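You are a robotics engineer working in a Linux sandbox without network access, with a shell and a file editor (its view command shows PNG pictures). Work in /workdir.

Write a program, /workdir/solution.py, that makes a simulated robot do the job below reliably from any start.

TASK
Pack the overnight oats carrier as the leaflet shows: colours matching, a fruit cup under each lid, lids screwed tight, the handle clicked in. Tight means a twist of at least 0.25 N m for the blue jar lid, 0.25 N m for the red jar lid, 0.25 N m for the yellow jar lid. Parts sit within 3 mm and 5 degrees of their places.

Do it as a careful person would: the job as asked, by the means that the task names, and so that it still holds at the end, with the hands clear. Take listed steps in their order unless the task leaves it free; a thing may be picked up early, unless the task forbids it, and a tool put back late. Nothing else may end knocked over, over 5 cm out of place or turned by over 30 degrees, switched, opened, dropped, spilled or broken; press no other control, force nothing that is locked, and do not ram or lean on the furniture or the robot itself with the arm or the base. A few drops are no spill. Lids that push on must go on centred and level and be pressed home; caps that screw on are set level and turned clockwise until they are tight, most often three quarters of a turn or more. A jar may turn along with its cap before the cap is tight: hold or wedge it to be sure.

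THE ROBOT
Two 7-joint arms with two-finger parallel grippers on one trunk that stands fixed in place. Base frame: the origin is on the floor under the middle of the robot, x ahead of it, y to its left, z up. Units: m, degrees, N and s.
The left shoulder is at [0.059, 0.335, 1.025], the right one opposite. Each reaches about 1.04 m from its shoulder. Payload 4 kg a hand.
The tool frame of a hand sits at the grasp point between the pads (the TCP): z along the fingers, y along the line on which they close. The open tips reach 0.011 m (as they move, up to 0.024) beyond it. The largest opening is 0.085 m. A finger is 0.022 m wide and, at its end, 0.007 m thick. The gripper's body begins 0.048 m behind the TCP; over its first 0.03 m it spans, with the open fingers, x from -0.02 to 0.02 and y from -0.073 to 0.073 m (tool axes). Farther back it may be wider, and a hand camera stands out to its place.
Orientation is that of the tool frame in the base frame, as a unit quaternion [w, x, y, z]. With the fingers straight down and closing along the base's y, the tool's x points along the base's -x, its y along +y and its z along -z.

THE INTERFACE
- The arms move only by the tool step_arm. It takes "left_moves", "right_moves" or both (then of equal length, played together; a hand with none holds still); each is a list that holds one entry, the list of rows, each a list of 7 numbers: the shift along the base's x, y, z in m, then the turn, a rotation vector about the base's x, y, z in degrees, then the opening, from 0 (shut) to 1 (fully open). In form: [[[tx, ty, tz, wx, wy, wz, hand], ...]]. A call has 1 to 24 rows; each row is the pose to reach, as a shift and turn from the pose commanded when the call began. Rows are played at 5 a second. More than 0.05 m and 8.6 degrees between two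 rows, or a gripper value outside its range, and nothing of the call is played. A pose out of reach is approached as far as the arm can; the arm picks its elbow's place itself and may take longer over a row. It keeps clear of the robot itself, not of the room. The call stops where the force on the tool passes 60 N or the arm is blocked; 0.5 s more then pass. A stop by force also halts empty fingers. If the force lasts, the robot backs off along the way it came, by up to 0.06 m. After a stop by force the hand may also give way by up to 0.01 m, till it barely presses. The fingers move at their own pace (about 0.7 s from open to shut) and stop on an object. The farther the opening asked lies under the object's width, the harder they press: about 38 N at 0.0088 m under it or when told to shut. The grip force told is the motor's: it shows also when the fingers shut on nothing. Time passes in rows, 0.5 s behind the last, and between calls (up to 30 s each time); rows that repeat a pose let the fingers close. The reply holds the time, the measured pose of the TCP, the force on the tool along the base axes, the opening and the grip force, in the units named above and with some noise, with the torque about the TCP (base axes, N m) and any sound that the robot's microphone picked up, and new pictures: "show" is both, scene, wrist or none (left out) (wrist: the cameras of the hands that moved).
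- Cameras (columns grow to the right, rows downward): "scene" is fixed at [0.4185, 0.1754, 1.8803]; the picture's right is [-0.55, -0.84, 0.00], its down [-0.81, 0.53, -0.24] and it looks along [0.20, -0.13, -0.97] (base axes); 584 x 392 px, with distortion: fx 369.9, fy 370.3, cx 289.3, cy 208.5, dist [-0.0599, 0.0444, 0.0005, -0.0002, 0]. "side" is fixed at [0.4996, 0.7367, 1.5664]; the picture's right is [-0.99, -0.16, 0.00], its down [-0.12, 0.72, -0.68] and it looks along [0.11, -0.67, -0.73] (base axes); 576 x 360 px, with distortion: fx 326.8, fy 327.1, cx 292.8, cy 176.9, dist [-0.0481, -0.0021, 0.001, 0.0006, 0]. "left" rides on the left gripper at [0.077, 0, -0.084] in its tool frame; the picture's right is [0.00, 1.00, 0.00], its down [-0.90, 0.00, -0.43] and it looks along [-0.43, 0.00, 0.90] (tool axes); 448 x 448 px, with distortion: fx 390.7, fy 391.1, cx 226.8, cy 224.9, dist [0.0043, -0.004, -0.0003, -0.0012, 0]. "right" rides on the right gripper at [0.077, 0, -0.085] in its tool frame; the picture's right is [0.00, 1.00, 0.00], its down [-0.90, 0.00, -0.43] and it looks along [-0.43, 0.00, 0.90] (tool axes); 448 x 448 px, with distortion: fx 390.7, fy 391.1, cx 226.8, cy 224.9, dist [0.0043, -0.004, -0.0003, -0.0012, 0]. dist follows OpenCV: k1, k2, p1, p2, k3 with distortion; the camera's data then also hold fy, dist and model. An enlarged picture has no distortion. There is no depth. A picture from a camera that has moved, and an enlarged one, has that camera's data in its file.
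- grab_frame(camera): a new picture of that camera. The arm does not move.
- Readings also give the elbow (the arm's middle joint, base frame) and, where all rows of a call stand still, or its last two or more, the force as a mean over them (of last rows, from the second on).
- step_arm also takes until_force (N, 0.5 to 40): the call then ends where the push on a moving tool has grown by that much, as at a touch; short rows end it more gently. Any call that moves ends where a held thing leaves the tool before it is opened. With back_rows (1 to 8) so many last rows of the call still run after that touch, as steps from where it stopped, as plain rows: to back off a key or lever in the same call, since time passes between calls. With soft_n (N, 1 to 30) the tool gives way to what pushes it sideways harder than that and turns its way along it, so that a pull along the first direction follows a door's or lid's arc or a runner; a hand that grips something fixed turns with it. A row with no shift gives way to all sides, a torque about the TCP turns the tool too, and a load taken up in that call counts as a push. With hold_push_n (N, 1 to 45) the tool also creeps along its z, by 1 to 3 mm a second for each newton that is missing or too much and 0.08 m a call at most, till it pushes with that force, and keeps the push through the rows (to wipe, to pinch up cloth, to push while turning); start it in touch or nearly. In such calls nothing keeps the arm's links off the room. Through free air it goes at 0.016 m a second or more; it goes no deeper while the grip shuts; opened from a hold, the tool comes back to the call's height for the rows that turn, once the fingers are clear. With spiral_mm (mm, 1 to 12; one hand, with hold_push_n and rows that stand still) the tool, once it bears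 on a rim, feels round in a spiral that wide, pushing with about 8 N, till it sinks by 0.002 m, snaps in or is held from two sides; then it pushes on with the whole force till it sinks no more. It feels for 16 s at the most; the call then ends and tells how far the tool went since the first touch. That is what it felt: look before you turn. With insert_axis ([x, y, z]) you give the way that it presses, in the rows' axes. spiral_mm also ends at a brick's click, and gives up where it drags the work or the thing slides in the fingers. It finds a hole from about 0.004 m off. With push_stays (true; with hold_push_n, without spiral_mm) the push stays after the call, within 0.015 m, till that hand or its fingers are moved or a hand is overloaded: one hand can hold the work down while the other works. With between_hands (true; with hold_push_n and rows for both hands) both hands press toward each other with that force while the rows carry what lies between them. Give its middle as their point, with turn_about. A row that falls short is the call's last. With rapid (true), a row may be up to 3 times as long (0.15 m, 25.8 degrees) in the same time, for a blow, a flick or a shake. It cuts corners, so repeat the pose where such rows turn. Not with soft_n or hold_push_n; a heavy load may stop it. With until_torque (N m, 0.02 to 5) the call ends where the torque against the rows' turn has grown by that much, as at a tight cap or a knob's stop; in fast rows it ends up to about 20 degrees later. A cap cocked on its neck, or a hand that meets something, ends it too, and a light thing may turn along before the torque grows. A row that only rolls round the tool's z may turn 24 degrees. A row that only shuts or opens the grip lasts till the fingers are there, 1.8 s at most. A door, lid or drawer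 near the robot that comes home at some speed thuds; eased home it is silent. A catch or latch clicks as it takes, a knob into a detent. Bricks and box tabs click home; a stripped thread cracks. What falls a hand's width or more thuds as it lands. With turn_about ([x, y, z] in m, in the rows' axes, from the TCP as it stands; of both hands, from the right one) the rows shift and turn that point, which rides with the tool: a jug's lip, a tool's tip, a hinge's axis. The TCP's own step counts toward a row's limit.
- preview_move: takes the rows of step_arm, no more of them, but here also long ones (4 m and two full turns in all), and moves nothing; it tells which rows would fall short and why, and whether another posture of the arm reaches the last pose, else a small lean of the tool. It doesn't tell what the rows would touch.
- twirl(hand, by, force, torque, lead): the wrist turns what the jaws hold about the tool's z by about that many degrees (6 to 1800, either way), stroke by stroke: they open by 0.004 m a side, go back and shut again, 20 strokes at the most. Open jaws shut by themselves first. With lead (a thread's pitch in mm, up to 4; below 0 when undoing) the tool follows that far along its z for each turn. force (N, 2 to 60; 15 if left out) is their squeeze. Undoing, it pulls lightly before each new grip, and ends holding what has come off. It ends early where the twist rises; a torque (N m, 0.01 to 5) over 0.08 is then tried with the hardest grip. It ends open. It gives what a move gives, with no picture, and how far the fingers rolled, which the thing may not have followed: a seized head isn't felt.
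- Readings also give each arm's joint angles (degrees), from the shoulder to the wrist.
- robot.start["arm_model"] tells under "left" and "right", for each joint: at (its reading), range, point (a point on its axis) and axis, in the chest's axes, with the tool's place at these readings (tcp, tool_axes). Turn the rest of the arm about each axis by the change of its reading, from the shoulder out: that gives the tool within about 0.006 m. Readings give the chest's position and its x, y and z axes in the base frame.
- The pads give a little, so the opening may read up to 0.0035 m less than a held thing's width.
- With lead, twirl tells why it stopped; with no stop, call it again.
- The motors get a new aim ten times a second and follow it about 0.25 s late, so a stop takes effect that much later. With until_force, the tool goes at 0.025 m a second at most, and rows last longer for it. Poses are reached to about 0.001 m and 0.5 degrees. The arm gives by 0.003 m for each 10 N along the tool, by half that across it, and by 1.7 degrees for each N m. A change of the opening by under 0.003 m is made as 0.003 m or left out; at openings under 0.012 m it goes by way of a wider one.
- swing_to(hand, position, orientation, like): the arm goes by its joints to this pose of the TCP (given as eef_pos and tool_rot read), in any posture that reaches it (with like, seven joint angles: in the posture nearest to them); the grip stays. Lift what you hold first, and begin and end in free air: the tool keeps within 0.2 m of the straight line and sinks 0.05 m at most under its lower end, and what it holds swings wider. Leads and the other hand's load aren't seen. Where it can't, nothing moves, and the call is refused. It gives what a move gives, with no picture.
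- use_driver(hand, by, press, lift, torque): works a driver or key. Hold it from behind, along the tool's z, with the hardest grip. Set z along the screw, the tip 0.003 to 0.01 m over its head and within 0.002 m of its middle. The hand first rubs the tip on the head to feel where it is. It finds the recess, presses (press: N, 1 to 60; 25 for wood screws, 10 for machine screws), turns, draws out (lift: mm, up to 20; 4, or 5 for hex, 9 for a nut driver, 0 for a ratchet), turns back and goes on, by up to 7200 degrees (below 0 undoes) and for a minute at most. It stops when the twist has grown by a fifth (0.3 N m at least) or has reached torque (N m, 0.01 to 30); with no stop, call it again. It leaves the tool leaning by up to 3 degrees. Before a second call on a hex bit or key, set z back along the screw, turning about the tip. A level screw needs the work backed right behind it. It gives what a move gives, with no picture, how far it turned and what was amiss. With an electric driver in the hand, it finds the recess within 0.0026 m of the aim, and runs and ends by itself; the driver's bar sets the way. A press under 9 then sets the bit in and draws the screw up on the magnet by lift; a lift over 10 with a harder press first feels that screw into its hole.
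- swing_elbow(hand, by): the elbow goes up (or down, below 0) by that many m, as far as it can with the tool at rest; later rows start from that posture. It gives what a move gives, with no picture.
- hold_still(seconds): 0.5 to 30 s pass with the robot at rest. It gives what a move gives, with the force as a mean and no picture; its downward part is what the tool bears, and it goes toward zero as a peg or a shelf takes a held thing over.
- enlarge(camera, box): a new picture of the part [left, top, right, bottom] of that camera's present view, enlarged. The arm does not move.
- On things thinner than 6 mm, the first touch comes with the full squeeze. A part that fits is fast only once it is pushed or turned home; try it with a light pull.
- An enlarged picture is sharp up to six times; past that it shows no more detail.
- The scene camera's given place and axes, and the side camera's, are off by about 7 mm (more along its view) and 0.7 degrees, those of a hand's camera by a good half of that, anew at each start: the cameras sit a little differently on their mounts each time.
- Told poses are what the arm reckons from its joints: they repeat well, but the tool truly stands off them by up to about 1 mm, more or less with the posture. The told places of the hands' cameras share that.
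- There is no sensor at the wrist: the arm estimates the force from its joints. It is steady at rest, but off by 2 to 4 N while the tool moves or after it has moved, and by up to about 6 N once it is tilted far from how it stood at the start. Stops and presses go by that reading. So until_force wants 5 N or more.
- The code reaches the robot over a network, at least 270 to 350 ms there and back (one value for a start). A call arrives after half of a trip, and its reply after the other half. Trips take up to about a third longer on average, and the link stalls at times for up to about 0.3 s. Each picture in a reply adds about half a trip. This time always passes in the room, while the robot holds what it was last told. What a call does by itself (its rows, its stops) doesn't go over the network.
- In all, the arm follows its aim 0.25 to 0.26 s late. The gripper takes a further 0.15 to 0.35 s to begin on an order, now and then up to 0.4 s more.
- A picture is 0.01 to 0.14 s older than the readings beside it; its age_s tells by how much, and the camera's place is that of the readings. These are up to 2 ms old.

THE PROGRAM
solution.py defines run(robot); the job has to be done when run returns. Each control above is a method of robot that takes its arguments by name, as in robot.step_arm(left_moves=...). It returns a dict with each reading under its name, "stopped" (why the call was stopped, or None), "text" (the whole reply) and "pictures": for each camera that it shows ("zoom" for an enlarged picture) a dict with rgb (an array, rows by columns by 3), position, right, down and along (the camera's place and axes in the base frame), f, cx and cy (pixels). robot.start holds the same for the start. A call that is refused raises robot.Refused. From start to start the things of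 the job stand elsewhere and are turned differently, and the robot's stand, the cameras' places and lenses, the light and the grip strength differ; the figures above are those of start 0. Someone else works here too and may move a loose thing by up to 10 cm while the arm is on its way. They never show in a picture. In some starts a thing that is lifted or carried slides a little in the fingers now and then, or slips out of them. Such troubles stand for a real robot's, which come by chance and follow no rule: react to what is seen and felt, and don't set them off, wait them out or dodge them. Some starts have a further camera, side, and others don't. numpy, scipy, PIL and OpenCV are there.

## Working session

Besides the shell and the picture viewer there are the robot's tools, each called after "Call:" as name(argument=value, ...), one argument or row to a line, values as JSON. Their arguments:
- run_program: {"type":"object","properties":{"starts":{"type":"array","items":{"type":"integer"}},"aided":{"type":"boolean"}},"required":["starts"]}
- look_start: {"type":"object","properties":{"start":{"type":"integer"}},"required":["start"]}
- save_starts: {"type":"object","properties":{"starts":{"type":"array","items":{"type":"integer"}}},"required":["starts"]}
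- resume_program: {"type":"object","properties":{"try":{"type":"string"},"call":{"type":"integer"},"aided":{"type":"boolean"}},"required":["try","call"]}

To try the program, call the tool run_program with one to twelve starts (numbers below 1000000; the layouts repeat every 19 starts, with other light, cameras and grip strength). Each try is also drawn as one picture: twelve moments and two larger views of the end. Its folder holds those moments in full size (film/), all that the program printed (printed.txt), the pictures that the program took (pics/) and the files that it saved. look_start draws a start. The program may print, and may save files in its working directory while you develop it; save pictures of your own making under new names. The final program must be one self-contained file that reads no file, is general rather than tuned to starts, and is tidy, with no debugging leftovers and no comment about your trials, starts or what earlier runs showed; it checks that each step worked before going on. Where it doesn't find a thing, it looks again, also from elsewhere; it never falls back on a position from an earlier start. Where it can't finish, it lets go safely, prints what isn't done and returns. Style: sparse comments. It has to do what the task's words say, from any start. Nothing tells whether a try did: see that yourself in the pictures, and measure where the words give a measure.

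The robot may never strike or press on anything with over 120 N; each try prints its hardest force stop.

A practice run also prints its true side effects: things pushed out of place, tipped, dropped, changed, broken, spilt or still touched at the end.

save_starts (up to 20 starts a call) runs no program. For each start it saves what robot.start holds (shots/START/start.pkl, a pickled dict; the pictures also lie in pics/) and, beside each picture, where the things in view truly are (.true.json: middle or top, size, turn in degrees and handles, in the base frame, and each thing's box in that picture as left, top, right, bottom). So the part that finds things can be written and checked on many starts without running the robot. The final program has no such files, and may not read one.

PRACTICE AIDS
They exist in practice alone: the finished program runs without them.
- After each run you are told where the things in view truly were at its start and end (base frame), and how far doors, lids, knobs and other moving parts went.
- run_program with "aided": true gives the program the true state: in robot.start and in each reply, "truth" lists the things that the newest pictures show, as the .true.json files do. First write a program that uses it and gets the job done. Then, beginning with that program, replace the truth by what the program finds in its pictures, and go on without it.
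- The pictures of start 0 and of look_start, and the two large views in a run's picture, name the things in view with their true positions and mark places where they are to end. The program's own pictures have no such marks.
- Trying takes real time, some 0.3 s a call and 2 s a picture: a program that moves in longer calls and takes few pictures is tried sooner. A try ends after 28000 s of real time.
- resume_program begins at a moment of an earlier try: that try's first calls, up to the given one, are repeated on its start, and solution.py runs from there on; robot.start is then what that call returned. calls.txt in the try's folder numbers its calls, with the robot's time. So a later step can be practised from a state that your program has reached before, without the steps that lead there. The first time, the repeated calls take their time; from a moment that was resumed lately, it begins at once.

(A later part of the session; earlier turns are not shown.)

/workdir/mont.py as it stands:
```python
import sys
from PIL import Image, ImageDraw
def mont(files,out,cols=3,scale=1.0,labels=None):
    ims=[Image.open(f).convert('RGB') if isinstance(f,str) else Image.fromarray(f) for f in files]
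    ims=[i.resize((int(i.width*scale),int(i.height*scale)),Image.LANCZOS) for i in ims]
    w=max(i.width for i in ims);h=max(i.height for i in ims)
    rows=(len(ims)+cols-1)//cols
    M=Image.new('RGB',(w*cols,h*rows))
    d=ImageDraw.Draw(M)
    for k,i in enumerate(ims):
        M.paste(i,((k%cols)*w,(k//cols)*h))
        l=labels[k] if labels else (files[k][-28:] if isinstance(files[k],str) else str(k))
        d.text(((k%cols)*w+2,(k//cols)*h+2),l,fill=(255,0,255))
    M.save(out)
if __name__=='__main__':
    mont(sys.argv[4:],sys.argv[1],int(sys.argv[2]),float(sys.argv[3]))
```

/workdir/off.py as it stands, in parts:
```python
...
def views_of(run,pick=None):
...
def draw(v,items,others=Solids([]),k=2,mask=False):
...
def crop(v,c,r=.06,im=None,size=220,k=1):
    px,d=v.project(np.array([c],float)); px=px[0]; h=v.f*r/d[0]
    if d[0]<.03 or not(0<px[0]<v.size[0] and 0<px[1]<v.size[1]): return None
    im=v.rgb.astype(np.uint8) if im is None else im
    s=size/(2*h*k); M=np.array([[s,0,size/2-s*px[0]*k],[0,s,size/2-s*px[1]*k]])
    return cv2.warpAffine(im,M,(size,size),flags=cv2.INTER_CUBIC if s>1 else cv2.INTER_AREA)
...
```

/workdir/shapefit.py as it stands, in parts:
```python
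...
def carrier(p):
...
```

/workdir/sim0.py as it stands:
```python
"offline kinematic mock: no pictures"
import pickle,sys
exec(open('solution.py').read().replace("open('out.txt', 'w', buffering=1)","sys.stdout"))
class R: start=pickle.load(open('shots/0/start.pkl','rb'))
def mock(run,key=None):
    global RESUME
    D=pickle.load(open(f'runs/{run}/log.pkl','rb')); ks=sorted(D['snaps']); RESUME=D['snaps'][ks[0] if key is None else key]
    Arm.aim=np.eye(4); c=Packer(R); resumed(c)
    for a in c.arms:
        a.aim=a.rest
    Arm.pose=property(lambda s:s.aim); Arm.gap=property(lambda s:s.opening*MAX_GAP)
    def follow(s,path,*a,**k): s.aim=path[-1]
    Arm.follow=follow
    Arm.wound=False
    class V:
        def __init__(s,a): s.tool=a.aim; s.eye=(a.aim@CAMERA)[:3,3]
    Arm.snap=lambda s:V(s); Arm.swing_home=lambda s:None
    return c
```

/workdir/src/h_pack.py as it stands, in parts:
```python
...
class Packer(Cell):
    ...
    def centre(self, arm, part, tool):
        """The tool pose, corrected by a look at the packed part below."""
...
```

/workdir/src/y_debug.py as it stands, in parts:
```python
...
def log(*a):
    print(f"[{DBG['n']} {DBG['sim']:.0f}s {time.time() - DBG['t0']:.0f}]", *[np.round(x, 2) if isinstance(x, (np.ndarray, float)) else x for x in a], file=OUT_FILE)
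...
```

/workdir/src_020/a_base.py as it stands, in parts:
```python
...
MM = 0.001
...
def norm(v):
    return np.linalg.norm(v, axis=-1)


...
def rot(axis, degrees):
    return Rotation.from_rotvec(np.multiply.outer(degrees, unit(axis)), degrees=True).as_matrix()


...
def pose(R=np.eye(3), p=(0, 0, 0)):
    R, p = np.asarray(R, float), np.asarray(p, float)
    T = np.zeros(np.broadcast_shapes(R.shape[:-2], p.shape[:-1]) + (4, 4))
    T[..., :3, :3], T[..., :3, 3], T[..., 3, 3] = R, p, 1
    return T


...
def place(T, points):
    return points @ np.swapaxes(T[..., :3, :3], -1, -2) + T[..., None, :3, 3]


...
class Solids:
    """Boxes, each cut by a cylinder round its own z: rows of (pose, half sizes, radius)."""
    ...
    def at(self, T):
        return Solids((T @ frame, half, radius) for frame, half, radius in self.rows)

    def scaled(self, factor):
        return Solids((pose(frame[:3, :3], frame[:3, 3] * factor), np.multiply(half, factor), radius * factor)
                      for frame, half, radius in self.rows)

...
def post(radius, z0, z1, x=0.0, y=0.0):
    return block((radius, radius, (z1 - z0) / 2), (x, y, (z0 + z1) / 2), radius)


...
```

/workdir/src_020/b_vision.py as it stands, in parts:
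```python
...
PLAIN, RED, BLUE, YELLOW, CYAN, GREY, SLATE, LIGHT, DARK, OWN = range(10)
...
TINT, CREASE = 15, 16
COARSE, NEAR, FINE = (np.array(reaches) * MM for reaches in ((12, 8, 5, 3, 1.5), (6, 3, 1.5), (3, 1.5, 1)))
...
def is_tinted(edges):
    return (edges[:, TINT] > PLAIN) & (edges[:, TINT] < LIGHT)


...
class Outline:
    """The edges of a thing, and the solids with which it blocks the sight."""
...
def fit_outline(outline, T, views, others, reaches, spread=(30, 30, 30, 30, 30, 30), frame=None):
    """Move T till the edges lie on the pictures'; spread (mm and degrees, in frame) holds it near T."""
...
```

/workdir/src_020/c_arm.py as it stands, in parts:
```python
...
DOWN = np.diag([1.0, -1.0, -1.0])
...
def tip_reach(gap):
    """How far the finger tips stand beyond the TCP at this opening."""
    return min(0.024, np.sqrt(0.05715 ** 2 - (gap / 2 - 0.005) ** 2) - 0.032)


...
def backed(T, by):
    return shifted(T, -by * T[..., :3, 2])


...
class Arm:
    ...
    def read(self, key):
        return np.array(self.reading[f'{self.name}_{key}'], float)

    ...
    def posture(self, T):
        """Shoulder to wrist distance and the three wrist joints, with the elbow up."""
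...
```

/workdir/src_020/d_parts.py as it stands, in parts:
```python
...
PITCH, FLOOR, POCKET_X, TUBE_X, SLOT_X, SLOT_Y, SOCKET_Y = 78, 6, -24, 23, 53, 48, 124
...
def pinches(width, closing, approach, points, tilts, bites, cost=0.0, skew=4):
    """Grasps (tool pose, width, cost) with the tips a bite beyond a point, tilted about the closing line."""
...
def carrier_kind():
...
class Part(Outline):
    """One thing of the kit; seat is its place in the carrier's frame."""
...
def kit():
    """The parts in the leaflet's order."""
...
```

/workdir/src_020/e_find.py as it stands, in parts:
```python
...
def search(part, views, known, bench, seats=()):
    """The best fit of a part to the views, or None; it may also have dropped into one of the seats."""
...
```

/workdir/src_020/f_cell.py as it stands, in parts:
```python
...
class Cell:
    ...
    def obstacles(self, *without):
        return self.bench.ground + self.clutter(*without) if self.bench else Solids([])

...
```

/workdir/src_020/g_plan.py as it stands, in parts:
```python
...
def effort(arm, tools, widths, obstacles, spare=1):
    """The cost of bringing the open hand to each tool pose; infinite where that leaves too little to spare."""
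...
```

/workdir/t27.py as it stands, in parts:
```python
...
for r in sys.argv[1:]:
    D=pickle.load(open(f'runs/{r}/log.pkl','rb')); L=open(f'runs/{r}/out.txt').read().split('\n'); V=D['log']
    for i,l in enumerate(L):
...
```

```bash
cd /workdir && for f in runs/01[789]_*/out.txt runs/020_*/out.txt; do echo -n "$f " | sed 's#runs/##; s#/out.txt##'; awk '/SNAP fasten .* lid/{name=$6; st=0} / steady /{st=1} /FASTENED .* lid/{printf "%s:%s ", name, st?"held":"FREE"} /TRUTH/{match($0,/jar carrier., -?[0-9.]+/); y=substr($0,RSTART+14,RLENGTH-14)} /FASTENED .* lid/{printf "(%s) ", y}' $f; echo; done
```

```text
017_start0 blue:held (-90.0) red:held (-90.0) yellow:held (-90.0) 
017_start13 blue:held (-90.0) red:held (-90.0) yellow:held (-90.0) 
017_start23 blue:held (-91.0) red:held (-91.0) yellow:held (-91.0) 
017_start26 blue:held (-90.0) red:FREE (-91.0) yellow:held (-91.0) 
017_start28 blue:held (-90.0) red:held (-90.0) yellow:held (-90.0) 
017_start29 blue:held (-90.0) red:FREE (-91.0) yellow:held (-91.0) 
017_start3 blue:held (-91.0) red:FREE (-92.0) yellow:held (-92.0) 
017_start33 blue:held (-90.0) red:held (-90.0) yellow:held (-90.0) 
017_start35 blue:held (-90.0) red:held (-90.0) yellow:held (-90.0) 
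017_start6 blue:held (-90.0) red:held (-91.0) yellow:held (-91.0) 
018_start39 blue:held (-90.0) red:FREE (-95.0) yellow:held (-95.0) 
018_start40 blue:held (-90.0) red:held (-90.0) yellow:held (-90.0) 
018_start41 blue:held (-90.0) red:FREE (-96.0) yellow:held (-96.0) 
018_start43 blue:held (-90.0) red:held (-90.0) yellow:held (-90.0) 
018_start45 blue:held (-90.0) red:FREE (-92.0) yellow:held (-92.0) 
018_start46 blue:held (-90.0) red:FREE (-91.0) yellow:held (-91.0) 
018_start47 
018_start49 blue:held (-90.0) red:held (-91.0) yellow:held (-91.0) 
018_start50 blue:held (-90.0) red:held (-90.0) yellow:held (-90.0) 
018_start53 blue:held (-90.0) red:held (-90.0) yellow:held (-90.0) 
018_start55 blue:held (-90.0) red:held (-90.0) yellow:held (-90.0) 
018_start56 blue:held (-90.0) red:FREE (-90.0) yellow:held (-91.0) 
019_start57 blue:held (-91.0) yellow:held (-91.0) 
019_start60 
019_start63 yellow:held (-90.0) 
019_start68 
020_start76 blue:held (-90.0) red:held (-90.0) yellow:held (-90.0) 
020_start77 blue:held (-90.0) red:FREE (-91.0) yellow:held (-91.0) 
020_start80 blue:held (-91.0) red:held (-91.0) yellow:held (-91.0) 
020_start84 blue:held (-90.0) red:FREE (-104.0) yellow:held (-104.0) 
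020_start86 blue:held (-90.0) red:FREE (-93.0) yellow:held (-93.0) 
020_start90 blue:held (-90.0) red:held (-91.0) yellow:held (-91.0) 
020_start91 blue:held (-91.0) red:held (-91.0) yellow:held (-91.0) 
020_start93 blue:held (-91.0) red:held (-91.0) yellow:held (-90.0) 
```

```bash
cd /workdir && cat > t30.py <<'E'
exec(open('sim0.py').read())
import re
for run in sys.argv[1:]:
    calls=[int(m.group(1)) for m in re.finditer(r'\[(\d+) \S+ \S+\] SNAP fasten red lid',open(f'runs/{run}/out.txt').read())]
    c=mock(run,calls[0]); lid=[p for p in c.parts if p.name=='red lid'][0]
    point=lid.pose[:3,3]+0.032*Z
    kind, tools = c.carrier.kind, c.carrier.pose @ c.carrier.kind.grasps
    swept = Solids([post(80, -20, 60), post(110, 50, 400)]).scaled(MM).at(pose(p=point))
    print(run,c.carrier.pose[:3,3])
    for arm in c.arms:
        a=effort(arm,tools,kind.widths,c.obstacles()+swept,spare=0); b=effort(arm,tools,kind.widths,c.obstacles(),spare=0); d=effort(arm,tools,kind.widths,swept,spare=0)
        print(arm.name,np.isfinite(a).sum(),np.isfinite(b).sum(),np.isfinite(d).sum(),a.min())
    width=lid.kind.widths[0]
    T=backed(pose(c.carrier.pose[:3, :3] @ rot(Z, np.arange(0, 360, 5)) @ DOWN, lid.pose[:3,3]+.012*Z), tip_reach(width))
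    for arm in c.arms:
        e=effort(arm,T,width,c.obstacles(lid),spare=0); print(' turn',arm.name,(e+np.abs(arm.posture(T)[3]-145)/20).min(), arm.posture(T)[0][0])
E
python3 t30.py 020_start84 020_start86 020_start77 018_start39 018_start41 018_start45 018_start46 018_start56 018_start40
```

```text
020_start84 [0.66 0.1  0.75]
left 7 19 8 0.9298367261164786
right 0 8 10 inf
 turn left 0.6054082552094739 0.6369486477410584
 turn right inf 0.7326778391935046
020_start86 [0.66 0.1  0.75]
left 4 16 8 0.9298367261156939
right 0 8 10 inf
 turn left 0.6084904305341723 0.6371704786693388
 turn right inf 0.7331457012740435
020_start77 [ 0.66 -0.05  0.75]
left 0 6 10 inf
right 0 8 8 inf
 turn left 0.9973844730211923 0.7041874631317957
 turn right 0.8154980013652886 0.6569715771779605
018_start39 [ 0.66 -0.05  0.75]
left 0 6 10 inf
right 0 8 8 inf
 turn left 1.011929710744143 0.7045788713138965
 turn right 0.8188689076672362 0.6556764343643534
018_start41 [0.66 0.1  0.75]
left 7 19 8 0.9298367261163144
right 0 7 10 inf
 turn left 0.6001754616910999 0.6365791092318372
 turn right inf 0.7324002220405722
018_start45 [0.66 0.1  0.75]
left 7 19 8 0.929836726116616
right 0 7 10 inf
 turn left 0.6082778443863426 0.6372936272511508
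 turn right inf 0.7331744649754529
018_start46 [0.66 0.1  0.75]
left 7 19 8 0.9298367261150325
right 0 8 10 inf
 turn left 0.6076139861547095 0.6352129576602324
 turn right inf 0.7318039195985959
018_start56 [0.66 0.1  0.75]
left 7 19 8 0.9298367261161553
right 0 8 10 inf
 turn left 0.606294248162651 0.6371205072755528
 turn right inf 0.7332484322724644
018_start40 [ 0.66 -0.    0.75]
left 8 16 10 0.9298367261154211
right 0 8 10 inf
 turn left 0.5375381879068742 0.6786273112038058
 turn right 0.9477887847105282 0.6783220663950346
```

```bash
cd /workdir && cat > t31.py <<'E'
exec(open('sim0.py').read())
import re
for run in sys.argv[1:]:
    calls=[int(m.group(1)) for m in re.finditer(r'\[(\d+) \S+ \S+\] SNAP fasten red lid',open(f'runs/{run}/out.txt').read())]
    c=mock(run,calls[0]); lid=[p for p in c.parts if p.name=='red lid'][0]
    point=lid.pose[:3,3]+0.032*Z
    G=[(side,yaw,tilt,k,g) for side in (1,-1) for yaw in range(-60,61,10) for tilt in range(-70,71,5) for k,g in enumerate(pinches(21, rot(Z, yaw) @ X, -Z, [(0, side * SOCKET_Y, 23)], (tilt,), (9,)))]
    tools=c.carrier.pose@np.array([g[-1][0] for g in G]); W=np.full(len(G),.021)
    swept = Solids([post(80, -20, 60), post(110, 50, 400)]).scaled(MM).at(pose(p=point))
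    print(run,c.carrier.pose[:3,3], [(p.name,(p.pose[:3,3]-c.carrier.pose[:3,3]).round(3)) for p in c.parts if p.kind.slender])
    for arm in c.arms:
        a=effort(arm,tools,W,c.obstacles()+swept,spare=0)
        print(arm.name,np.isfinite(a).sum(),[(G[i][:4],round(a[i],2)) for i in np.argsort(a)[:8] if np.isfinite(a[i])])
E
python3 t31.py 020_start84 020_start77 018_start39 018_start40 018_start49
```

```text
020_start84 [0.66 0.1  0.75] [('blue spoon', array([ 0.05, -0.25, -0.  ])), ('red spoon', array([ 0.05, -0.3 , -0.  ])), ('yellow spoon', array([ 0.05, -0.19,  0.  ])), ('handle', array([ 0.14, -0.  , -0.  ]))]
left 55 [((1, 0, -25, 0), np.float64(0.84)), ((1, -10, -25, 0), np.float64(0.84)), ((1, 0, -30, 0), np.float64(0.93)), ((1, -10, -30, 0), np.float64(0.94)), ((1, -20, -25, 0), np.float64(0.97)), ((1, 0, -35, 0), np.float64(1.04)), ((1, -10, -35, 0), np.float64(1.08)), ((1, 0, -40, 0), np.float64(1.16))]
right 2 [((-1, 10, 25, 1), np.float64(0.87)), ((-1, -20, 70, 0), np.float64(4.54))]
020_start77 [ 0.66 -0.05  0.75] [('blue spoon', array([ 0.05, -0.25, -0.  ])), ('red spoon', array([ 0.05, -0.3 , -0.  ])), ('yellow spoon', array([ 0.05, -0.2 , -0.  ])), ('handle', array([ 0.14, -0.  , -0.  ]))]
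left 5 [((1, 10, -25, 0), np.float64(1.76)), ((1, 10, -30, 0), np.float64(1.9)), ((1, 10, -35, 0), np.float64(2.03)), ((1, 10, -40, 0), np.float64(2.34)), ((1, 10, -40, 1), np.float64(2.37))]
right 2 [((-1, 10, 25, 1), np.float64(0.84)), ((-1, 0, 25, 1), np.float64(2.1))]
018_start39 [ 0.66 -0.05  0.75] [('blue spoon', array([ 0.05, -0.25, -0.  ])), ('red spoon', array([ 0.05, -0.3 ,  0.  ])), ('yellow spoon', array([ 0.05, -0.2 , -0.  ])), ('handle', array([ 0.14, -0.  ,  0.  ]))]
left 4 [((1, 10, -25, 0), np.float64(1.76)), ((1, 10, -30, 0), np.float64(1.9)), ((1, 10, -35, 0), np.float64(2.03)), ((1, 0, -25, 0), np.float64(2.1))]
right 1 [((-1, 10, 25, 1), np.float64(0.84))]
018_start40 [ 0.66 -0.    0.75] [('blue spoon', array([ 0.05, -0.25, -0.  ])), ('red spoon', array([ 0.05, -0.3 , -0.  ])), ('yellow spoon', array([ 0.05, -0.2 , -0.  ])), ('handle', array([0.14, 0.  , 0.  ]))]
left 60 [((1, 0, -25, 0), np.float64(0.84)), ((1, -10, -25, 0), np.float64(0.84)), ((1, 0, -30, 0), np.float64(0.93)), ((1, -10, -30, 0), np.float64(0.93)), ((1, -20, -25, 0), np.float64(0.96)), ((1, 0, -35, 0), np.float64(1.04)), ((1, -10, -35, 0), np.float64(1.04)), ((1, -20, -30, 0), np.float64(1.1))]
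right 2 [((-1, 10, 25, 1), np.float64(0.84)), ((-1, 0, 25, 1), np.float64(1.96))]
018_start49 [0.66 0.05 0.75] [('blue spoon', array([ 0.05, -0.25,  0.  ])), ('red spoon', array([ 0.05, -0.3 , -0.  ])), ('yellow spoon', array([ 0.05, -0.19, -0.  ])), ('handle', array([ 0.14,  0.  , -0.  ]))]
left 57 [((1, 0, -25, 0), np.float64(0.84)), ((1, -10, -25, 0), np.float64(0.84)), ((1, 0, -30, 0), np.float64(0.93)), ((1, -10, -30, 0), np.float64(0.93)), ((1, -20, -25, 0), np.float64(0.95)), ((1, 0, -35, 0), np.float64(1.04)), ((1, -10, -35, 0), np.float64(1.05)), ((1, -20, -30, 0), np.float64(1.13))]
right 2 [((-1, 10, 25, 1), np.float64(0.84)), ((-1, -20, 70, 0), np.float64(4.49))]
```

```bash
cd /workdir && cat > t32.py <<'E'
from off import *
run=sys.argv[1]; idx=[int(i) for i in sys.argv[2].split(',')]
V,arms,tr=views_of(run,idx); K={p.name:p for p in kit()}; K['carrier']=Part('carrier',carrier_kind())
ims=[];lab=[]
for i in idx:
    v=V[i]
    for what,name,T in v.log['fits']:
        p=K[name]; im=draw(v,[(p,T)],mask=True); m=crop(v,place(T,p.kind.centre[None])[0],float(sys.argv[3]) if len(sys.argv)>3 else .06,im,500,2)
        if m is not None: ims.append(m); lab.append(f'v{i} {what} {name}')
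mont(ims,'v/a.png',min(3,len(ims)),1,lab)
E
python3 t32.py 020_start84 114,123 .065; grep -c . /dev/null; grep -h "slid .*pack" runs/01[6789]_*/out.txt runs/020_*/out.txt -B1 | cut -c1-150 | grep -v "^--"
```

```text
0
[396 1005s 2698] hold right ice pack v117 share 0.31 n 22 w 0 [ 770.4 -371.8  813.1] tilt 0.7 yaw 87.2 err [-1.6  0.2 21.1] 0
[396 1005s 2699] slid right ice pack v117 share 0.94 n 80 w 1 [ 770.3 -372.   790.5] tilt 0.5 yaw 87.4 err [-1.7  0.  -1.5] 0
[382 960s 2534] hold left ice pack v116 share 0.33 n 22 w 0 [758.9 243.6 813.1] tilt 0.5 yaw 2.7 err [ 0.9 -0.4  0.1] 0
[382 960s 2535] slid left ice pack v116 share 0.33 n 22 w 0 [758.9 243.8 813.2] tilt 1.1 yaw 2.7 err [ 0.9 -0.2  0.2] 0
[385 1008s 2520] hold right ice pack v118 share 0.57 n 38 w 1 [ 585.8 -100.7  812.6] tilt 1.0 yaw -10.3 err [ 0.8  0.3 -0.4] 0
[385 1008s 2520] slid right ice pack v118 share 0.62 n 43 w 1 [585.4 -99.3 809.6] tilt 0.4 yaw -10.1 err [ 0.4  1.7 -3.4] 0
[312 787s 2148] hold left ice pack v99 share 0.46 n 26 w 1 [786.3 284.1 813.9] tilt 0.0 yaw -62.1 err [-0.7  1.1 20.9] 0
[312 787s 2150] slid left ice pack v99 share 0.94 n 63 w 1 [786.6 283.6 792.1] tilt 2.4 yaw -61.9 err [-0.4  0.6 -0.9] 0
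[341 882s 2055] hold left ice pack v101 share 0.34 n 22 w 0 [630.6 201.2 812.8] tilt 0.6 yaw -0.3 err [-0.4  0.2 -0.2] 180
[341 882s 2056] slid left ice pack v101 share 0.35 n 24 w 0 [630.6 203.6 812.3] tilt 5.5 yaw -0.2 err [-0.4  2.6 -0.7] 180
[376 962s 2203] hold right ice pack v112 share 0.33 n 22 w 0 [ 630.  -199.8  812.6] tilt 0.7 yaw 45.0 err [-1.  -0.8 -0.4] 0
[376 962s 2204] slid right ice pack v112 share 0.38 n 24 w 1 [ 629.6 -199.3  819.5] tilt 13.4 yaw 45.0 err [-1.4 -0.3  6.5] 0
[357 907s 2082] hold right ice pack v108 share 0.33 n 22 w 0 [ 631.4 -309.6  813.3] tilt 0.1 yaw 44.8 err [0.4 0.4 0.3] 0
[357 907s 2083] slid right ice pack v108 share 0.36 n 24 w 0 [ 629.9 -308.4  816.2] tilt 9.6 yaw 45.0 err [-1.1  1.6  3.2] 0
[322 776s 1896] hold left ice pack v98 share 0.60 n 32 w 1 [629.4 251.2 792.2] tilt 0.2 yaw 44.8 err [ 0.4  0.2 -0.8] 1
[322 776s 1897] slid left ice pack v98 share 0.65 n 34 w 1 [629.6 251.3 792.1] tilt 1.4 yaw 44.7 err [ 0.6  0.3 -0.9] 1
[368 913s 2076] hold left ice pack v111 share 0.61 n 28 w 1 [765.  112.3 804.3] tilt 66.5 yaw 101.6 err [ 0.  -0.7  0.3] 67
[368 913s 2077] slid left ice pack v111 share 0.62 n 28 w 1 [765.2 112.3 804.5] tilt 66.3 yaw 101.6 err [ 0.2 -0.7  0.5] 67
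[369 913s 2082] hold left ice pack v112 share 0.60 n 28 w 1 [764.9 112.4 803.9] tilt 66.5 yaw 101.7 err [-0.1 -0.6  0.9] 67
[369 913s 2082] slid left ice pack v112 share 0.61 n 28 w 1 [764.9 112.4 804.1] tilt 66.4 yaw 101.7 err [-0.1 -0.6  1.1] 67
[1345 3015s 4789] hold left ice pack v529 share 0.33 n 22 w 0 [618.6 320.7 813.6] tilt 0.5 yaw 10.4 err [-0.4 -0.3  0.6] 0
[1345 3015s 4790] slid left ice pack v529 share 0.36 n 25 w 0 [618.2 322.1 813.5] tilt 3.6 yaw 10.4 err [-0.8  1.1  0.5] 0
[762 1578s 2466] hold right ice pack v297 share 0.15 n 11 w 0 [767.7  48.3 872.7] tilt 4.7 yaw 89.9 err [ 0.7  1.3 -9.3] 5
[762 1578s 2467] slid right ice pack v297 share 0.83 n 53 w 1 [767.8  47.9 881.6] tilt 5.8 yaw 89.9 err [ 0.8  0.9 -0.4] 5
[369 957s 2817] hold right ice pack v114 share 0.62 n 40 w 1 [ 743.3 -327.3  813.3] tilt 0.1 yaw 141.1 err [ 0.3  0.7 -0.7] 0
[369 957s 2817] slid right ice pack v114 share 0.85 n 58 w 1 [ 742.6 -328.3  809. ] tilt 11.9 yaw 141.1 err [-0.4 -0.3 -5. ] 0
[391 995s 2908] hold right ice pack v123 share 0.59 n 41 w 1 [ 709.7 -323.   812.8] tilt 0.3 yaw 146.8 err [-0.3  1.  -0.2] 0
[391 995s 2909] slid right ice pack v123 share 0.85 n 61 w 1 [ 709.6 -323.3  807.7] tilt 11.5 yaw 146.7 err [-0.4  0.7 -5.3] 0
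[396 1005s 2938] hold right ice pack v126 share 0.53 n 38 w 1 [629.2 -99.8 792.2] tilt 0.1 yaw -179.9 err [-0.8  0.2 -5.8] 12
[396 1005s 2939] slid right ice pack v126 share 0.91 n 63 w 1 [629.2 -98.4 797.1] tilt 11.9 yaw -179.8 err [-0.8  1.6 -0.9] 12
[459 1199s 3374] hold right ice pack v142 share 0.60 n 40 w 1 [ 585.2 -101.1  811.7] tilt 1.5 yaw -10.6 err [ 0.2  0.9 -0.3] 0
[459 1199s 3375] slid right ice pack v142 share 0.65 n 44 w 1 [ 585.1 -100.4  809.9] tilt 1.4 yaw -10.6 err [ 0.1  1.6 -2.1] 0
[412 1066s 3186] hold right ice pack v126 share 0.06 n 4 w 0 [ 763.  -342.8  814. ] tilt 0.3 yaw 92.9 err [-0.  -3.8 31. ] 1
[412 1066s 3186] slid right ice pack v126 share 0.67 n 60 w 1 [ 764.6 -341.1  790.5] tilt 2.7 yaw 93.1 err [ 1.6 -2.1  7.5] 1
```

View /workdir/v/a.png

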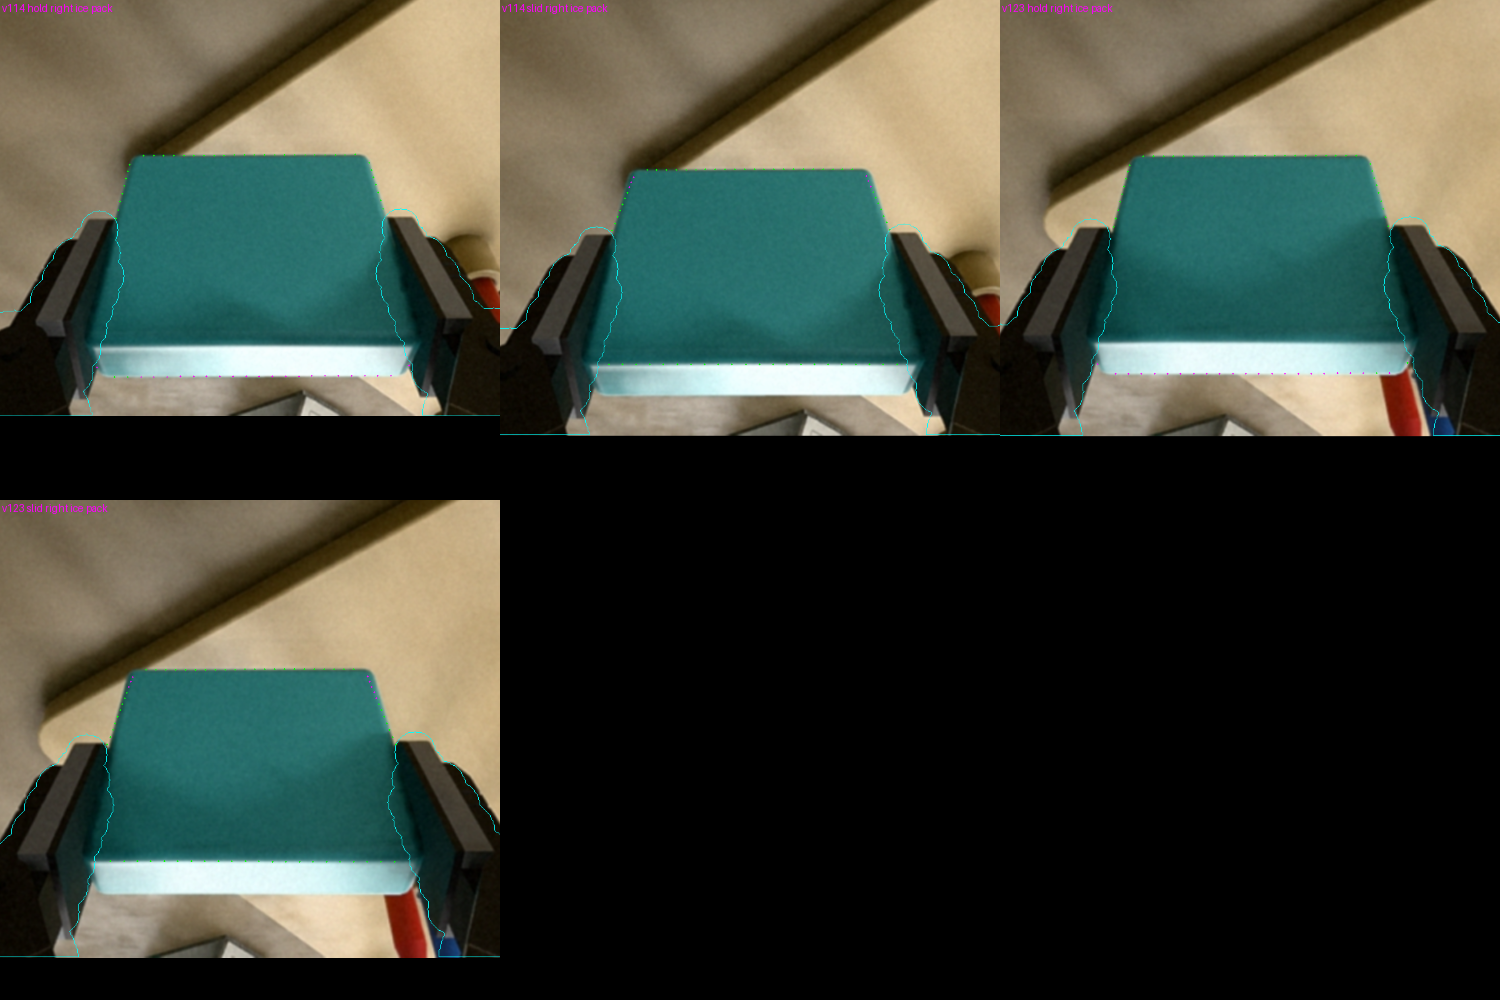

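```bash
cd /workdir && cat > t33.py <<'E'
from off import *
import re
K={p.name:p for p in kit()}
for f in sorted(glob.glob('runs/01[6789]_*/out.txt')+glob.glob('runs/020_*/out.txt')):
    run=f.split('/')[1]; L=open(f).read().split('\n'); ev=[]
    for a,b in zip(L,L[1:]):
        m=re.search(r'slid (.*) v(\d+) share (\S+)',b)
        if m: ev.append((int(m.group(2)),m.group(1),a,b))
    if not ev: continue
    try: V=views_of(run,[e[0] for e in ev])[0]
    except Exception as e: continue
    for i,name,a,b in ev:
        v=V[i]; p=K[name]; T=[T for w,n,T in v.log['fits'] if w=='hold'][-1]; U=[T for w,n,T in v.log['fits'] if w=='slid'][-1]
        e=p.edges.copy(); e[is_tinted(e),TINT]=PLAIN; o=Outline(e,p.opaque)
        f1=fit_outline(o,T,[v],Solids([]),FINE[1:],(.1,)*6); f2=fit_outline(o,U,[v],Solids([]),FINE[1:],(.1,)*6)
        g=lambda s:(float(re.search(r'share (\S+)',s).group(1)),norm(np.array(re.search(r'err \[(.*?)\]',s).group(1).split(),float)) if 'err' in s else -1)
        (s1,e1),(s2,e2)=g(a),g(b)
        if s2>max(s1+.12,.55): print(run,i,name,f'hold {s1} err {e1:.1f} plain {f1.share:.2f} | slid {s2} err {e2:.1f} plain {f2.share:.2f}')
E
python3 t33.py
```

```text
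016_start12 57 red spoon hold 0.58 err 12.1 plain 0.74 | slid 0.76 err 4.1 plain 0.82
016_start12 96 yellow spoon hold 0.54 err 9.8 plain 0.75 | slid 0.8 err 1.2 plain 0.79
016_start12 100 yellow spoon hold 0.57 err 10.6 plain 0.77 | slid 0.72 err 1.5 plain 0.81
017_start0 117 right ice pack hold 0.31 err 21.2 plain 0.37 | slid 0.94 err 2.3 plain 0.88
017_start23 100 yellow lid hold 0.5 err 1.3 plain 0.68 | slid 0.85 err 1.0 plain 0.86
017_start26 42 yellow jar hold 0.26 err 31.9 plain 0.51 | slid 0.9 err 1.3 plain 0.88
017_start29 38 red jar hold 0.58 err 0.5 plain 0.76 | slid 0.78 err 6.7 plain 0.76
017_start3 40 yellow jar hold 0.37 err 5.8 plain 0.55 | slid 0.92 err 0.2 plain 0.90
017_start3 99 left ice pack hold 0.46 err 20.9 plain 0.56 | slid 0.94 err 1.2 plain 0.87
017_start6 37 yellow jar hold 0.47 err 1.8 plain 0.72 | slid 0.93 err 0.8 plain 0.91
017_start6 49 red cup hold 0.35 err 1.7 plain 0.47 | slid 0.6 err 1.1 plain 0.63
018_start41 34 red jar hold 0.35 err 6.5 plain 0.51 | slid 0.88 err 0.6 plain 0.87
018_start47 33 blue jar hold 0.21 err 28.1 plain 0.30 | slid 0.93 err 5.0 plain 0.92
019_start57 211 blue cup hold 0.53 err 1.2 plain 0.73 | slid 0.71 err 0.9 plain 0.80
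019_start57 214 blue cup hold 0.52 err 1.5 plain 0.84 | slid 0.66 err 1.3 plain 0.76
019_start60 297 right ice pack hold 0.15 err 9.4 plain 0.49 | slid 0.83 err 1.3 plain 0.88
020_start84 114 right ice pack hold 0.62 err 1.0 plain 0.88 | slid 0.85 err 5.0 plain 0.82
020_start84 123 right ice pack hold 0.59 err 1.1 plain 0.88 | slid 0.85 err 5.4 plain 0.82
020_start84 126 right ice pack hold 0.53 err 5.9 plain 0.71 | slid 0.91 err 2.0 plain 0.89
020_start86 70 red cup hold 0.55 err 0.4 plain 0.58 | slid 0.92 err 0.5 plain 0.90
020_start90 126 right ice pack hold 0.06 err 31.2 plain 0.18 | slid 0.67 err 8.0 plain 0.78
```

```bash
cd /workdir && grep -H " hold .*share 0.[0-4]" runs/01[789]_*/out.txt runs/020_*/out.txt | sed 's#runs/##; s#/out.txt:##' | cut -c1-140
```

```text
017_start0[396 1005s 2698] hold right ice pack v117 share 0.31 n 22 w 0 [ 770.4 -371.8  813.1] tilt 0.7 yaw 87.2 err [-1.6  0.2 21.1] 0
017_start0[477 1185s 3119] hold handle v144 share 0.45 n 45 w 1 [798.9 -50.1 858.5] tilt 1.3 yaw -0.6 err [-1.1 -0.1 -0.5] 0
017_start0[480 1192s 3135] hold handle v145 share 0.31 n 27 w 0 [661.3 -50.2 863.4] tilt 0.2 yaw -0.3 err [-1.7 -0.2 -0.6] 1
017_start23[481 1156s 2980] hold handle v151 share 0.49 n 47 w 1 [800.2  52.6 859.8] tilt 0.2 yaw -0.2 err [0.2 2.6 0.8] 0
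017_start26[105 242s 489] hold yellow jar v42 share 0.26 n 18 w 0 [631.2 293.4 820.9] tilt 0.4 yaw 119.5 err [ 0.2 -0.6 31.9] 1
017_start26[435 1066s 2757] hold handle v140 share 0.45 n 42 w 1 [800.6 100.1 858.8] tilt 0.2 yaw -0.2 err [ 0.6  0.1 -0.2] 0
017_start28[120 302s 619] hold yellow jar v42 share 0.26 n 14 w 0 [512.4 149.6 810.1] tilt 89.8 yaw 177.2 err [ 9.4  0.6 29.1] 65
017_start28[121 302s 626] hold yellow jar v43 share 0.27 n 15 w 0 [512.5 149.6 810.4] tilt 90.1 yaw 15.5 err [ 9.5  0.6 29.4] 65
017_start28[122 302s 635] hold yellow jar v44 share 0.25 n 14 w 0 [512.4 149.6 810.1] tilt 89.9 yaw -149.8 err [ 9.4  0.6 29.1] 65
017_start28[382 960s 2534] hold left ice pack v116 share 0.33 n 22 w 0 [758.9 243.6 813.1] tilt 0.5 yaw 2.7 err [ 0.9 -0.4  0.1] 0
017_start28[480 1184s 3003] hold handle v148 share 0.31 n 30 w 0 [802.5 -52.4 860.7] tilt 0.2 yaw -0.2 err [ 2.5 -2.4 -0.3] 1
017_start28[483 1190s 3020] hold handle v149 share 0.21 n 19 w 0 [667.1 -50.4 863.7] tilt 0.4 yaw -0.3 err [ 2.1 -2.4 -0.3] 1
017_start28[484 1190s 3026] hold handle v150 share 0.22 n 20 w 0 [667.1 -50.3 864.1] tilt 0.4 yaw -0.3 err [ 2.1 -2.3 -0.9] 1
017_start28[485 1190s 3033] hold handle v151 share 0.22 n 20 w 0 [667.1 -50.3 864. ] tilt 0.3 yaw -0.3 err [ 2.1 -2.3 -1. ] 1
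017_start28[486 1190s 3040] hold handle v152 share 0.22 n 20 w 0 [667.1 -50.3 864.1] tilt 0.3 yaw -0.3 err [ 2.1 -2.3 -0.9] 1
017_start28[487 1190s 3047] hold handle v153 share 0.22 n 20 w 0 [667.1 -50.3 864.1] tilt 0.3 yaw -0.3 err [ 2.1 -2.3 -0.9] 1
017_start28[488 1190s 3054] hold handle v154 share 0.22 n 20 w 0 [667.1 -50.3 864. ] tilt 0.4 yaw -0.3 err [ 2.1 -2.3 -1. ] 1
017_start28[489 1190s 3061] hold handle v155 share 0.22 n 20 w 0 [667.1 -50.3 864.1] tilt 0.3 yaw -0.3 err [ 2.1 -2.3 -0.9] 1
017_start28[490 1190s 3068] hold handle v156 share 0.22 n 20 w 0 [667.1 -50.3 864. ] tilt 0.3 yaw -0.3 err [ 2.1 -2.3 -1. ] 1
017_start28[491 1190s 3075] hold handle v157 share 0.22 n 20 w 0 [667.1 -50.3 864.1] tilt 0.3 yaw -0.3 err [ 2.1 -2.3 -0.9] 1
017_start28[492 1190s 3082] hold handle v158 share 0.22 n 20 w 0 [667.1 -50.4 864.1] tilt 0.4 yaw -0.3 err [ 2.1 -2.4 -0.9] 1
017_start29[462 1193s 2912] hold handle v142 share 0.48 n 47 w 1 [799.6 102.2 859.6] tilt 1.0 yaw 0.3 err [-0.4  2.2  0.6] 0
017_start3[102 234s 486] hold yellow jar v40 share 0.37 n 28 w 0 [636.4  22.2 824.8] tilt 0.2 yaw 179.8 err [-0.6  0.2  5.8] 0
017_start3[312 787s 2148] hold left ice pack v99 share 0.46 n 26 w 1 [786.3 284.1 813.9] tilt 0.0 yaw -62.1 err [-0.7  1.1 20.9] 0
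017_start33[517 1274s 3217] hold handle v159 share 0.35 n 34 w 0 [800.4 -50.6 858.7] tilt 0.2 yaw -0.1 err [ 0.4 -0.6 -0.3] 0
017_start33[520 1281s 3232] hold handle v160 share 0.34 n 30 w 0 [661.3 -48.8 864.9] tilt 0.2 yaw -0.2 err [ 0.3 -0.8  0.9] 0
017_start6[96 226s 432] hold yellow jar v37 share 0.47 n 40 w 0 [637.3 -77.3 823.7] tilt 1.0 yaw -90.1 err [ 0.3 -0.3  1.7] 1
017_start6[132 306s 605] hold red cup v49 share 0.35 n 38 w 0 [721.2 291.9 795.3] tilt 15.0 yaw 124.8 err [ 1.2  0.9 -0.7] 1
017_start6[488 1252s 3248] hold handle v150 share 0.48 n 44 w 1 [662.8  -0.2 870.9] tilt 0.2 yaw -0.2 err [-0.2  1.8 -0.1] 0
018_start39[293 648s 1038] hold yellow jar v116 share 0.49 n 38 w 0 [630.3 328.6 809.3] tilt 89.7 yaw -122.2 err [-0.7  0.6  0.3] 89
018_start39[605 1415s 2849] hold handle v206 share 0.39 n 32 w 1 [800.2 -50.6 859.6] tilt 0.7 yaw -0.1 err [-0.8 -0.6  1.6] 1
018_start39[608 1421s 2861] hold handle v207 share 0.27 n 20 w 0 [662.6 -51.9 874.1] tilt 0.2 yaw -5.4 err [-0.4 -0.9  1.1] 1
018_start40[341 882s 2055] hold left ice pack v101 share 0.34 n 22 w 0 [630.6 201.2 812.8] tilt 0.6 yaw -0.3 err [-0.4  0.2 -0.2] 180
018_start40[376 962s 2203] hold right ice pack v112 share 0.33 n 22 w 0 [ 630.  -199.8  812.6] tilt 0.7 yaw 45.0 err [-1.  -0.8 -0.4] 0
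018_start40[451 1131s 2541] hold handle v136 share 0.36 n 29 w 0 [799.9  -0.6 858.7] tilt 0.0 yaw -0.2 err [-0.1 -0.6 -0.3] 0
018_start40[454 1137s 2555] hold handle v137 share 0.27 n 20 w 0 [660.6   0.  875.3] tilt 0.1 yaw -0.2 err [-0.4 -1.   0.3] 0
018_start41[84 183s 323] hold red jar v34 share 0.35 n 26 w 0 [637.4 100.3 824.5] tilt 0.4 yaw -179.9 err [0.4 0.3 6.5] 0
018_start41[469 1146s 2406] hold handle v146 share 0.48 n 40 w 1 [801.7 101.7 859.2] tilt 0.2 yaw 0.1 err [-0.3  0.7  1.2] 0
018_start43[357 907s 2082] hold right ice pack v108 share 0.33 n 22 w 0 [ 631.4 -309.6  813.3] tilt 0.1 yaw 44.8 err [0.4 0.4 0.3] 0
018_start43[436 1090s 2451] hold handle v134 share 0.37 n 29 w 0 [800.8 -50.8 859.7] tilt 0.0 yaw 0.1 err [ 0.8 -0.8  0.7] 0
018_start43[439 1095s 2464] hold handle v135 share 0.32 n 22 w 0 [662.5 -49.8 874.1] tilt 0.1 yaw 0.1 err [ 0.5 -0.8  0.1] 0
018_start46[424 1052s 2236] hold handle v131 share 0.46 n 39 w 1 [799.7  99.9 858. ] tilt 0.1 yaw -0.0 err [-0.3  0.9  0. ] 0
018_start47[85 207s 377] hold blue jar v33 share 0.21 n 16 w 0 [629.7 333.2 810.2] tilt 90.3 yaw 61.2 err [-0.3 10.2 26.2] 90
018_start49[436 1022s 2343] hold handle v134 share 0.46 n 35 w 1 [660.7  51.8 874. ] tilt 0.1 yaw -0.6 err [-0.3 -0.2 -0. ] 0
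018_start50[440 1090s 2424] hold handle v134 share 0.36 n 30 w 0 [801.4  -0.5 859. ] tilt 0.6 yaw -0.0 err [ 1.4 -1.5  1. ] 0
018_start50[443 1095s 2435] hold handle v135 share 0.31 n 23 w 0 [663.2  -0.3 874.2] tilt 0.1 yaw -0.1 err [ 1.2 -1.3  0.2] 1
018_start53[449 1081s 2562] hold handle v136 share 0.46 n 37 w 1 [800.4  49.6 859.8] tilt 0.3 yaw -0.1 err [ 0.4 -0.4  1.8] 0
018_start56[408 998s 2226] hold handle v128 share 0.43 n 33 w 1 [800.4  99.2 860.1] tilt 0.8 yaw -0.3 err [ 0.4 -0.8  0.1] 0
019_start57[1345 3015s 4789] hold left ice pack v529 share 0.33 n 22 w 0 [618.6 320.7 813.6] tilt 0.5 yaw 10.4 err [-0.4 -0.3  0.6] 0
019_start57[1561 3507s 5795] hold blue spoon v594 share 0.43 n 23 w 1 [ 715.1 -299.6  843.6] tilt 0.2 yaw 133.0 err [ 0.1  0.4 -1.4] 0
019_start57[2048 4539s 7443] hold yellow spoon v809 share 0.20 n 2 w 0 [ 688.9 -177.2  844.3] tilt 179.8 yaw -113.7 err [ -0.1  -0.2 -21.7] 
019_start57[2051 4547s 7463] hold yellow spoon v810 share 0.20 n 2 w 0 [540.6 110.  799. ] tilt 154.8 yaw 154.3 err [-10.4   0.  -19. ] 25
019_start57[2084 4634s 7658] hold yellow spoon v819 share 0.42 n 17 w 1 [697.4 310.8 804.7] tilt 90.8 yaw 123.7 err [-1.6 -0.2  0.7] 90
019_start57[2087 4639s 7672] hold yellow spoon v820 share 0.46 n 17 w 1 [538.8 107.3 761.8] tilt 90.4 yaw 169.2 err [-0.2 -0.7  0.8] 90
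019_start57[2193 4887s 8216] hold handle v850 share 0.42 n 33 w 1 [800.3 -49.5 859.6] tilt 0.6 yaw 0.2 err [ 0.3 -0.5  0.6] 0
019_start60[481 924s 1247] hold red jar v216 share 0.19 n 10 w 0 [638.1 100.6 818.3] tilt 0.7 yaw 0.2 err [15.1  0.6 -9.7] 54
019_start60[482 924s 1254] hold red jar v217 share 0.18 n 10 w 0 [638.  100.7 818.4] tilt 0.7 yaw 0.2 err [ 15.    0.7 -10.6] 54
019_start60[483 924s 1262] hold red jar v218 share 0.17 n 10 w 0 [638.  100.7 818.4] tilt 0.7 yaw 0.2 err [ 15.    0.7 -10.6] 54
019_start60[520 1025s 1469] hold red jar v230 share 0.35 n 24 w 0 [ 643.6 -247.   994.7] tilt 1.7 yaw -30.2 err [ -1.4   1.  -13.3] 47
019_start60[521 1025s 1498] hold red jar v231 share 0.33 n 22 w 0 [ 643.7 -247.   994.7] tilt 1.8 yaw -30.2 err [ -1.3   1.  -13.3] 47
019_start60[525 1048s 1532] hold red jar v232 share 0.30 n 20 w 1 [ 701.  -279.9  798.2] tilt 0.2 yaw 89.7 err [  0.    0.1 -12.8] 48
019_start60[762 1578s 2466] hold right ice pack v297 share 0.15 n 11 w 0 [767.7  48.3 872.7] tilt 4.7 yaw 89.9 err [ 0.7  1.3 -9.3] 5
019_start63[1869 4022s 6332] hold handle v740 share 0.36 n 29 w 0 [801.7  -0.5 859.1] tilt 0.5 yaw -0.1 err [ 1.7 -0.5  0.1] 0
019_start68[575 1243s 1747] hold handle v162 share 0.41 n 34 w 1 [799.7  50.  859.7] tilt 0.2 yaw -0.1 err [-0.3  0.   0.7] 0
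020_start77[622 1541s 4270] hold handle v194 share 0.40 n 34 w 1 [800.1 -49.1 859.3] tilt 0.5 yaw 0.1 err [ 0.1  0.9 -0.7] 0
020_start80[605 1475s 4185] hold handle v190 share 0.48 n 42 w 1 [800.1  50.5 860.3] tilt 0.6 yaw -0.2 err [0.1 0.5 2.3] 1
020_start84[530 1317s 3712] hold handle v166 share 0.47 n 39 w 1 [800.7  99.6 859.9] tilt 0.2 yaw -0.1 err [ 0.7 -0.4  0.9] 0
020_start86[580 1485s 4098] hold handle v179 share 0.48 n 39 w 1 [800.8 101.2 859.5] tilt 0.7 yaw 0.0 err [0.8 1.2 0.5] 0
020_start90[412 1066s 3186] hold right ice pack v126 share 0.06 n 4 w 0 [ 763.  -342.8  814. ] tilt 0.3 yaw 92.9 err [-0.  -3.8 31. ] 1
020_start90[602 1491s 4232] hold handle v187 share 0.29 n 24 w 0 [799.3 -50.1 860.1] tilt 0.4 yaw 0.0 err [-0.7 -1.1  1.1] 0
020_start91[456 1152s 3527] hold handle v138 share 0.46 n 38 w 1 [800.6  49.6 860. ] tilt 0.6 yaw -0.4 err [ 0.6 -0.4  2. ] 0
020_start93[513 1271s 3688] hold handle v156 share 0.39 n 33 w 1 [800.1  -1.1 858.4] tilt 0.8 yaw -0.0 err [ 0.1 -1.1  0.4] 0
```

```bash
cd /workdir && cat > t32.py <<'E'
"t32.py radius what run:i,j ; logged fits drawn"
from off import *
K={p.name:p for p in kit()}; K['carrier']=Part('carrier',carrier_kind())
ims=[];lab=[]
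for a in sys.argv[3:]:
  run,idx=a.split(':'); idx=[int(i) for i in idx.split(',')]
  V,arms,tr=views_of(run,idx)
  for i in idx:
    v=V[i]
    for what,name,T in v.log['fits']:
        if what not in sys.argv[2].split(','): continue
        p=K[name]; im=draw(v,[(p,T)],mask=True); m=crop(v,place(T,p.kind.centre[None])[0],float(sys.argv[1]),im,500,2) if float(sys.argv[1]) else cv2.resize(im,(500,500),interpolation=cv2.INTER_AREA)
        if m is not None: ims.append(m); lab.append(f'{run} v{i} {what} {name}')
mont(ims,'v/a.png',min(3,len(ims)),1,lab)
E
python3 t32.py 0 hold 018_start40:101,136,137 018_start43:108 018_start39:206,207
```

```text
(no output)
```

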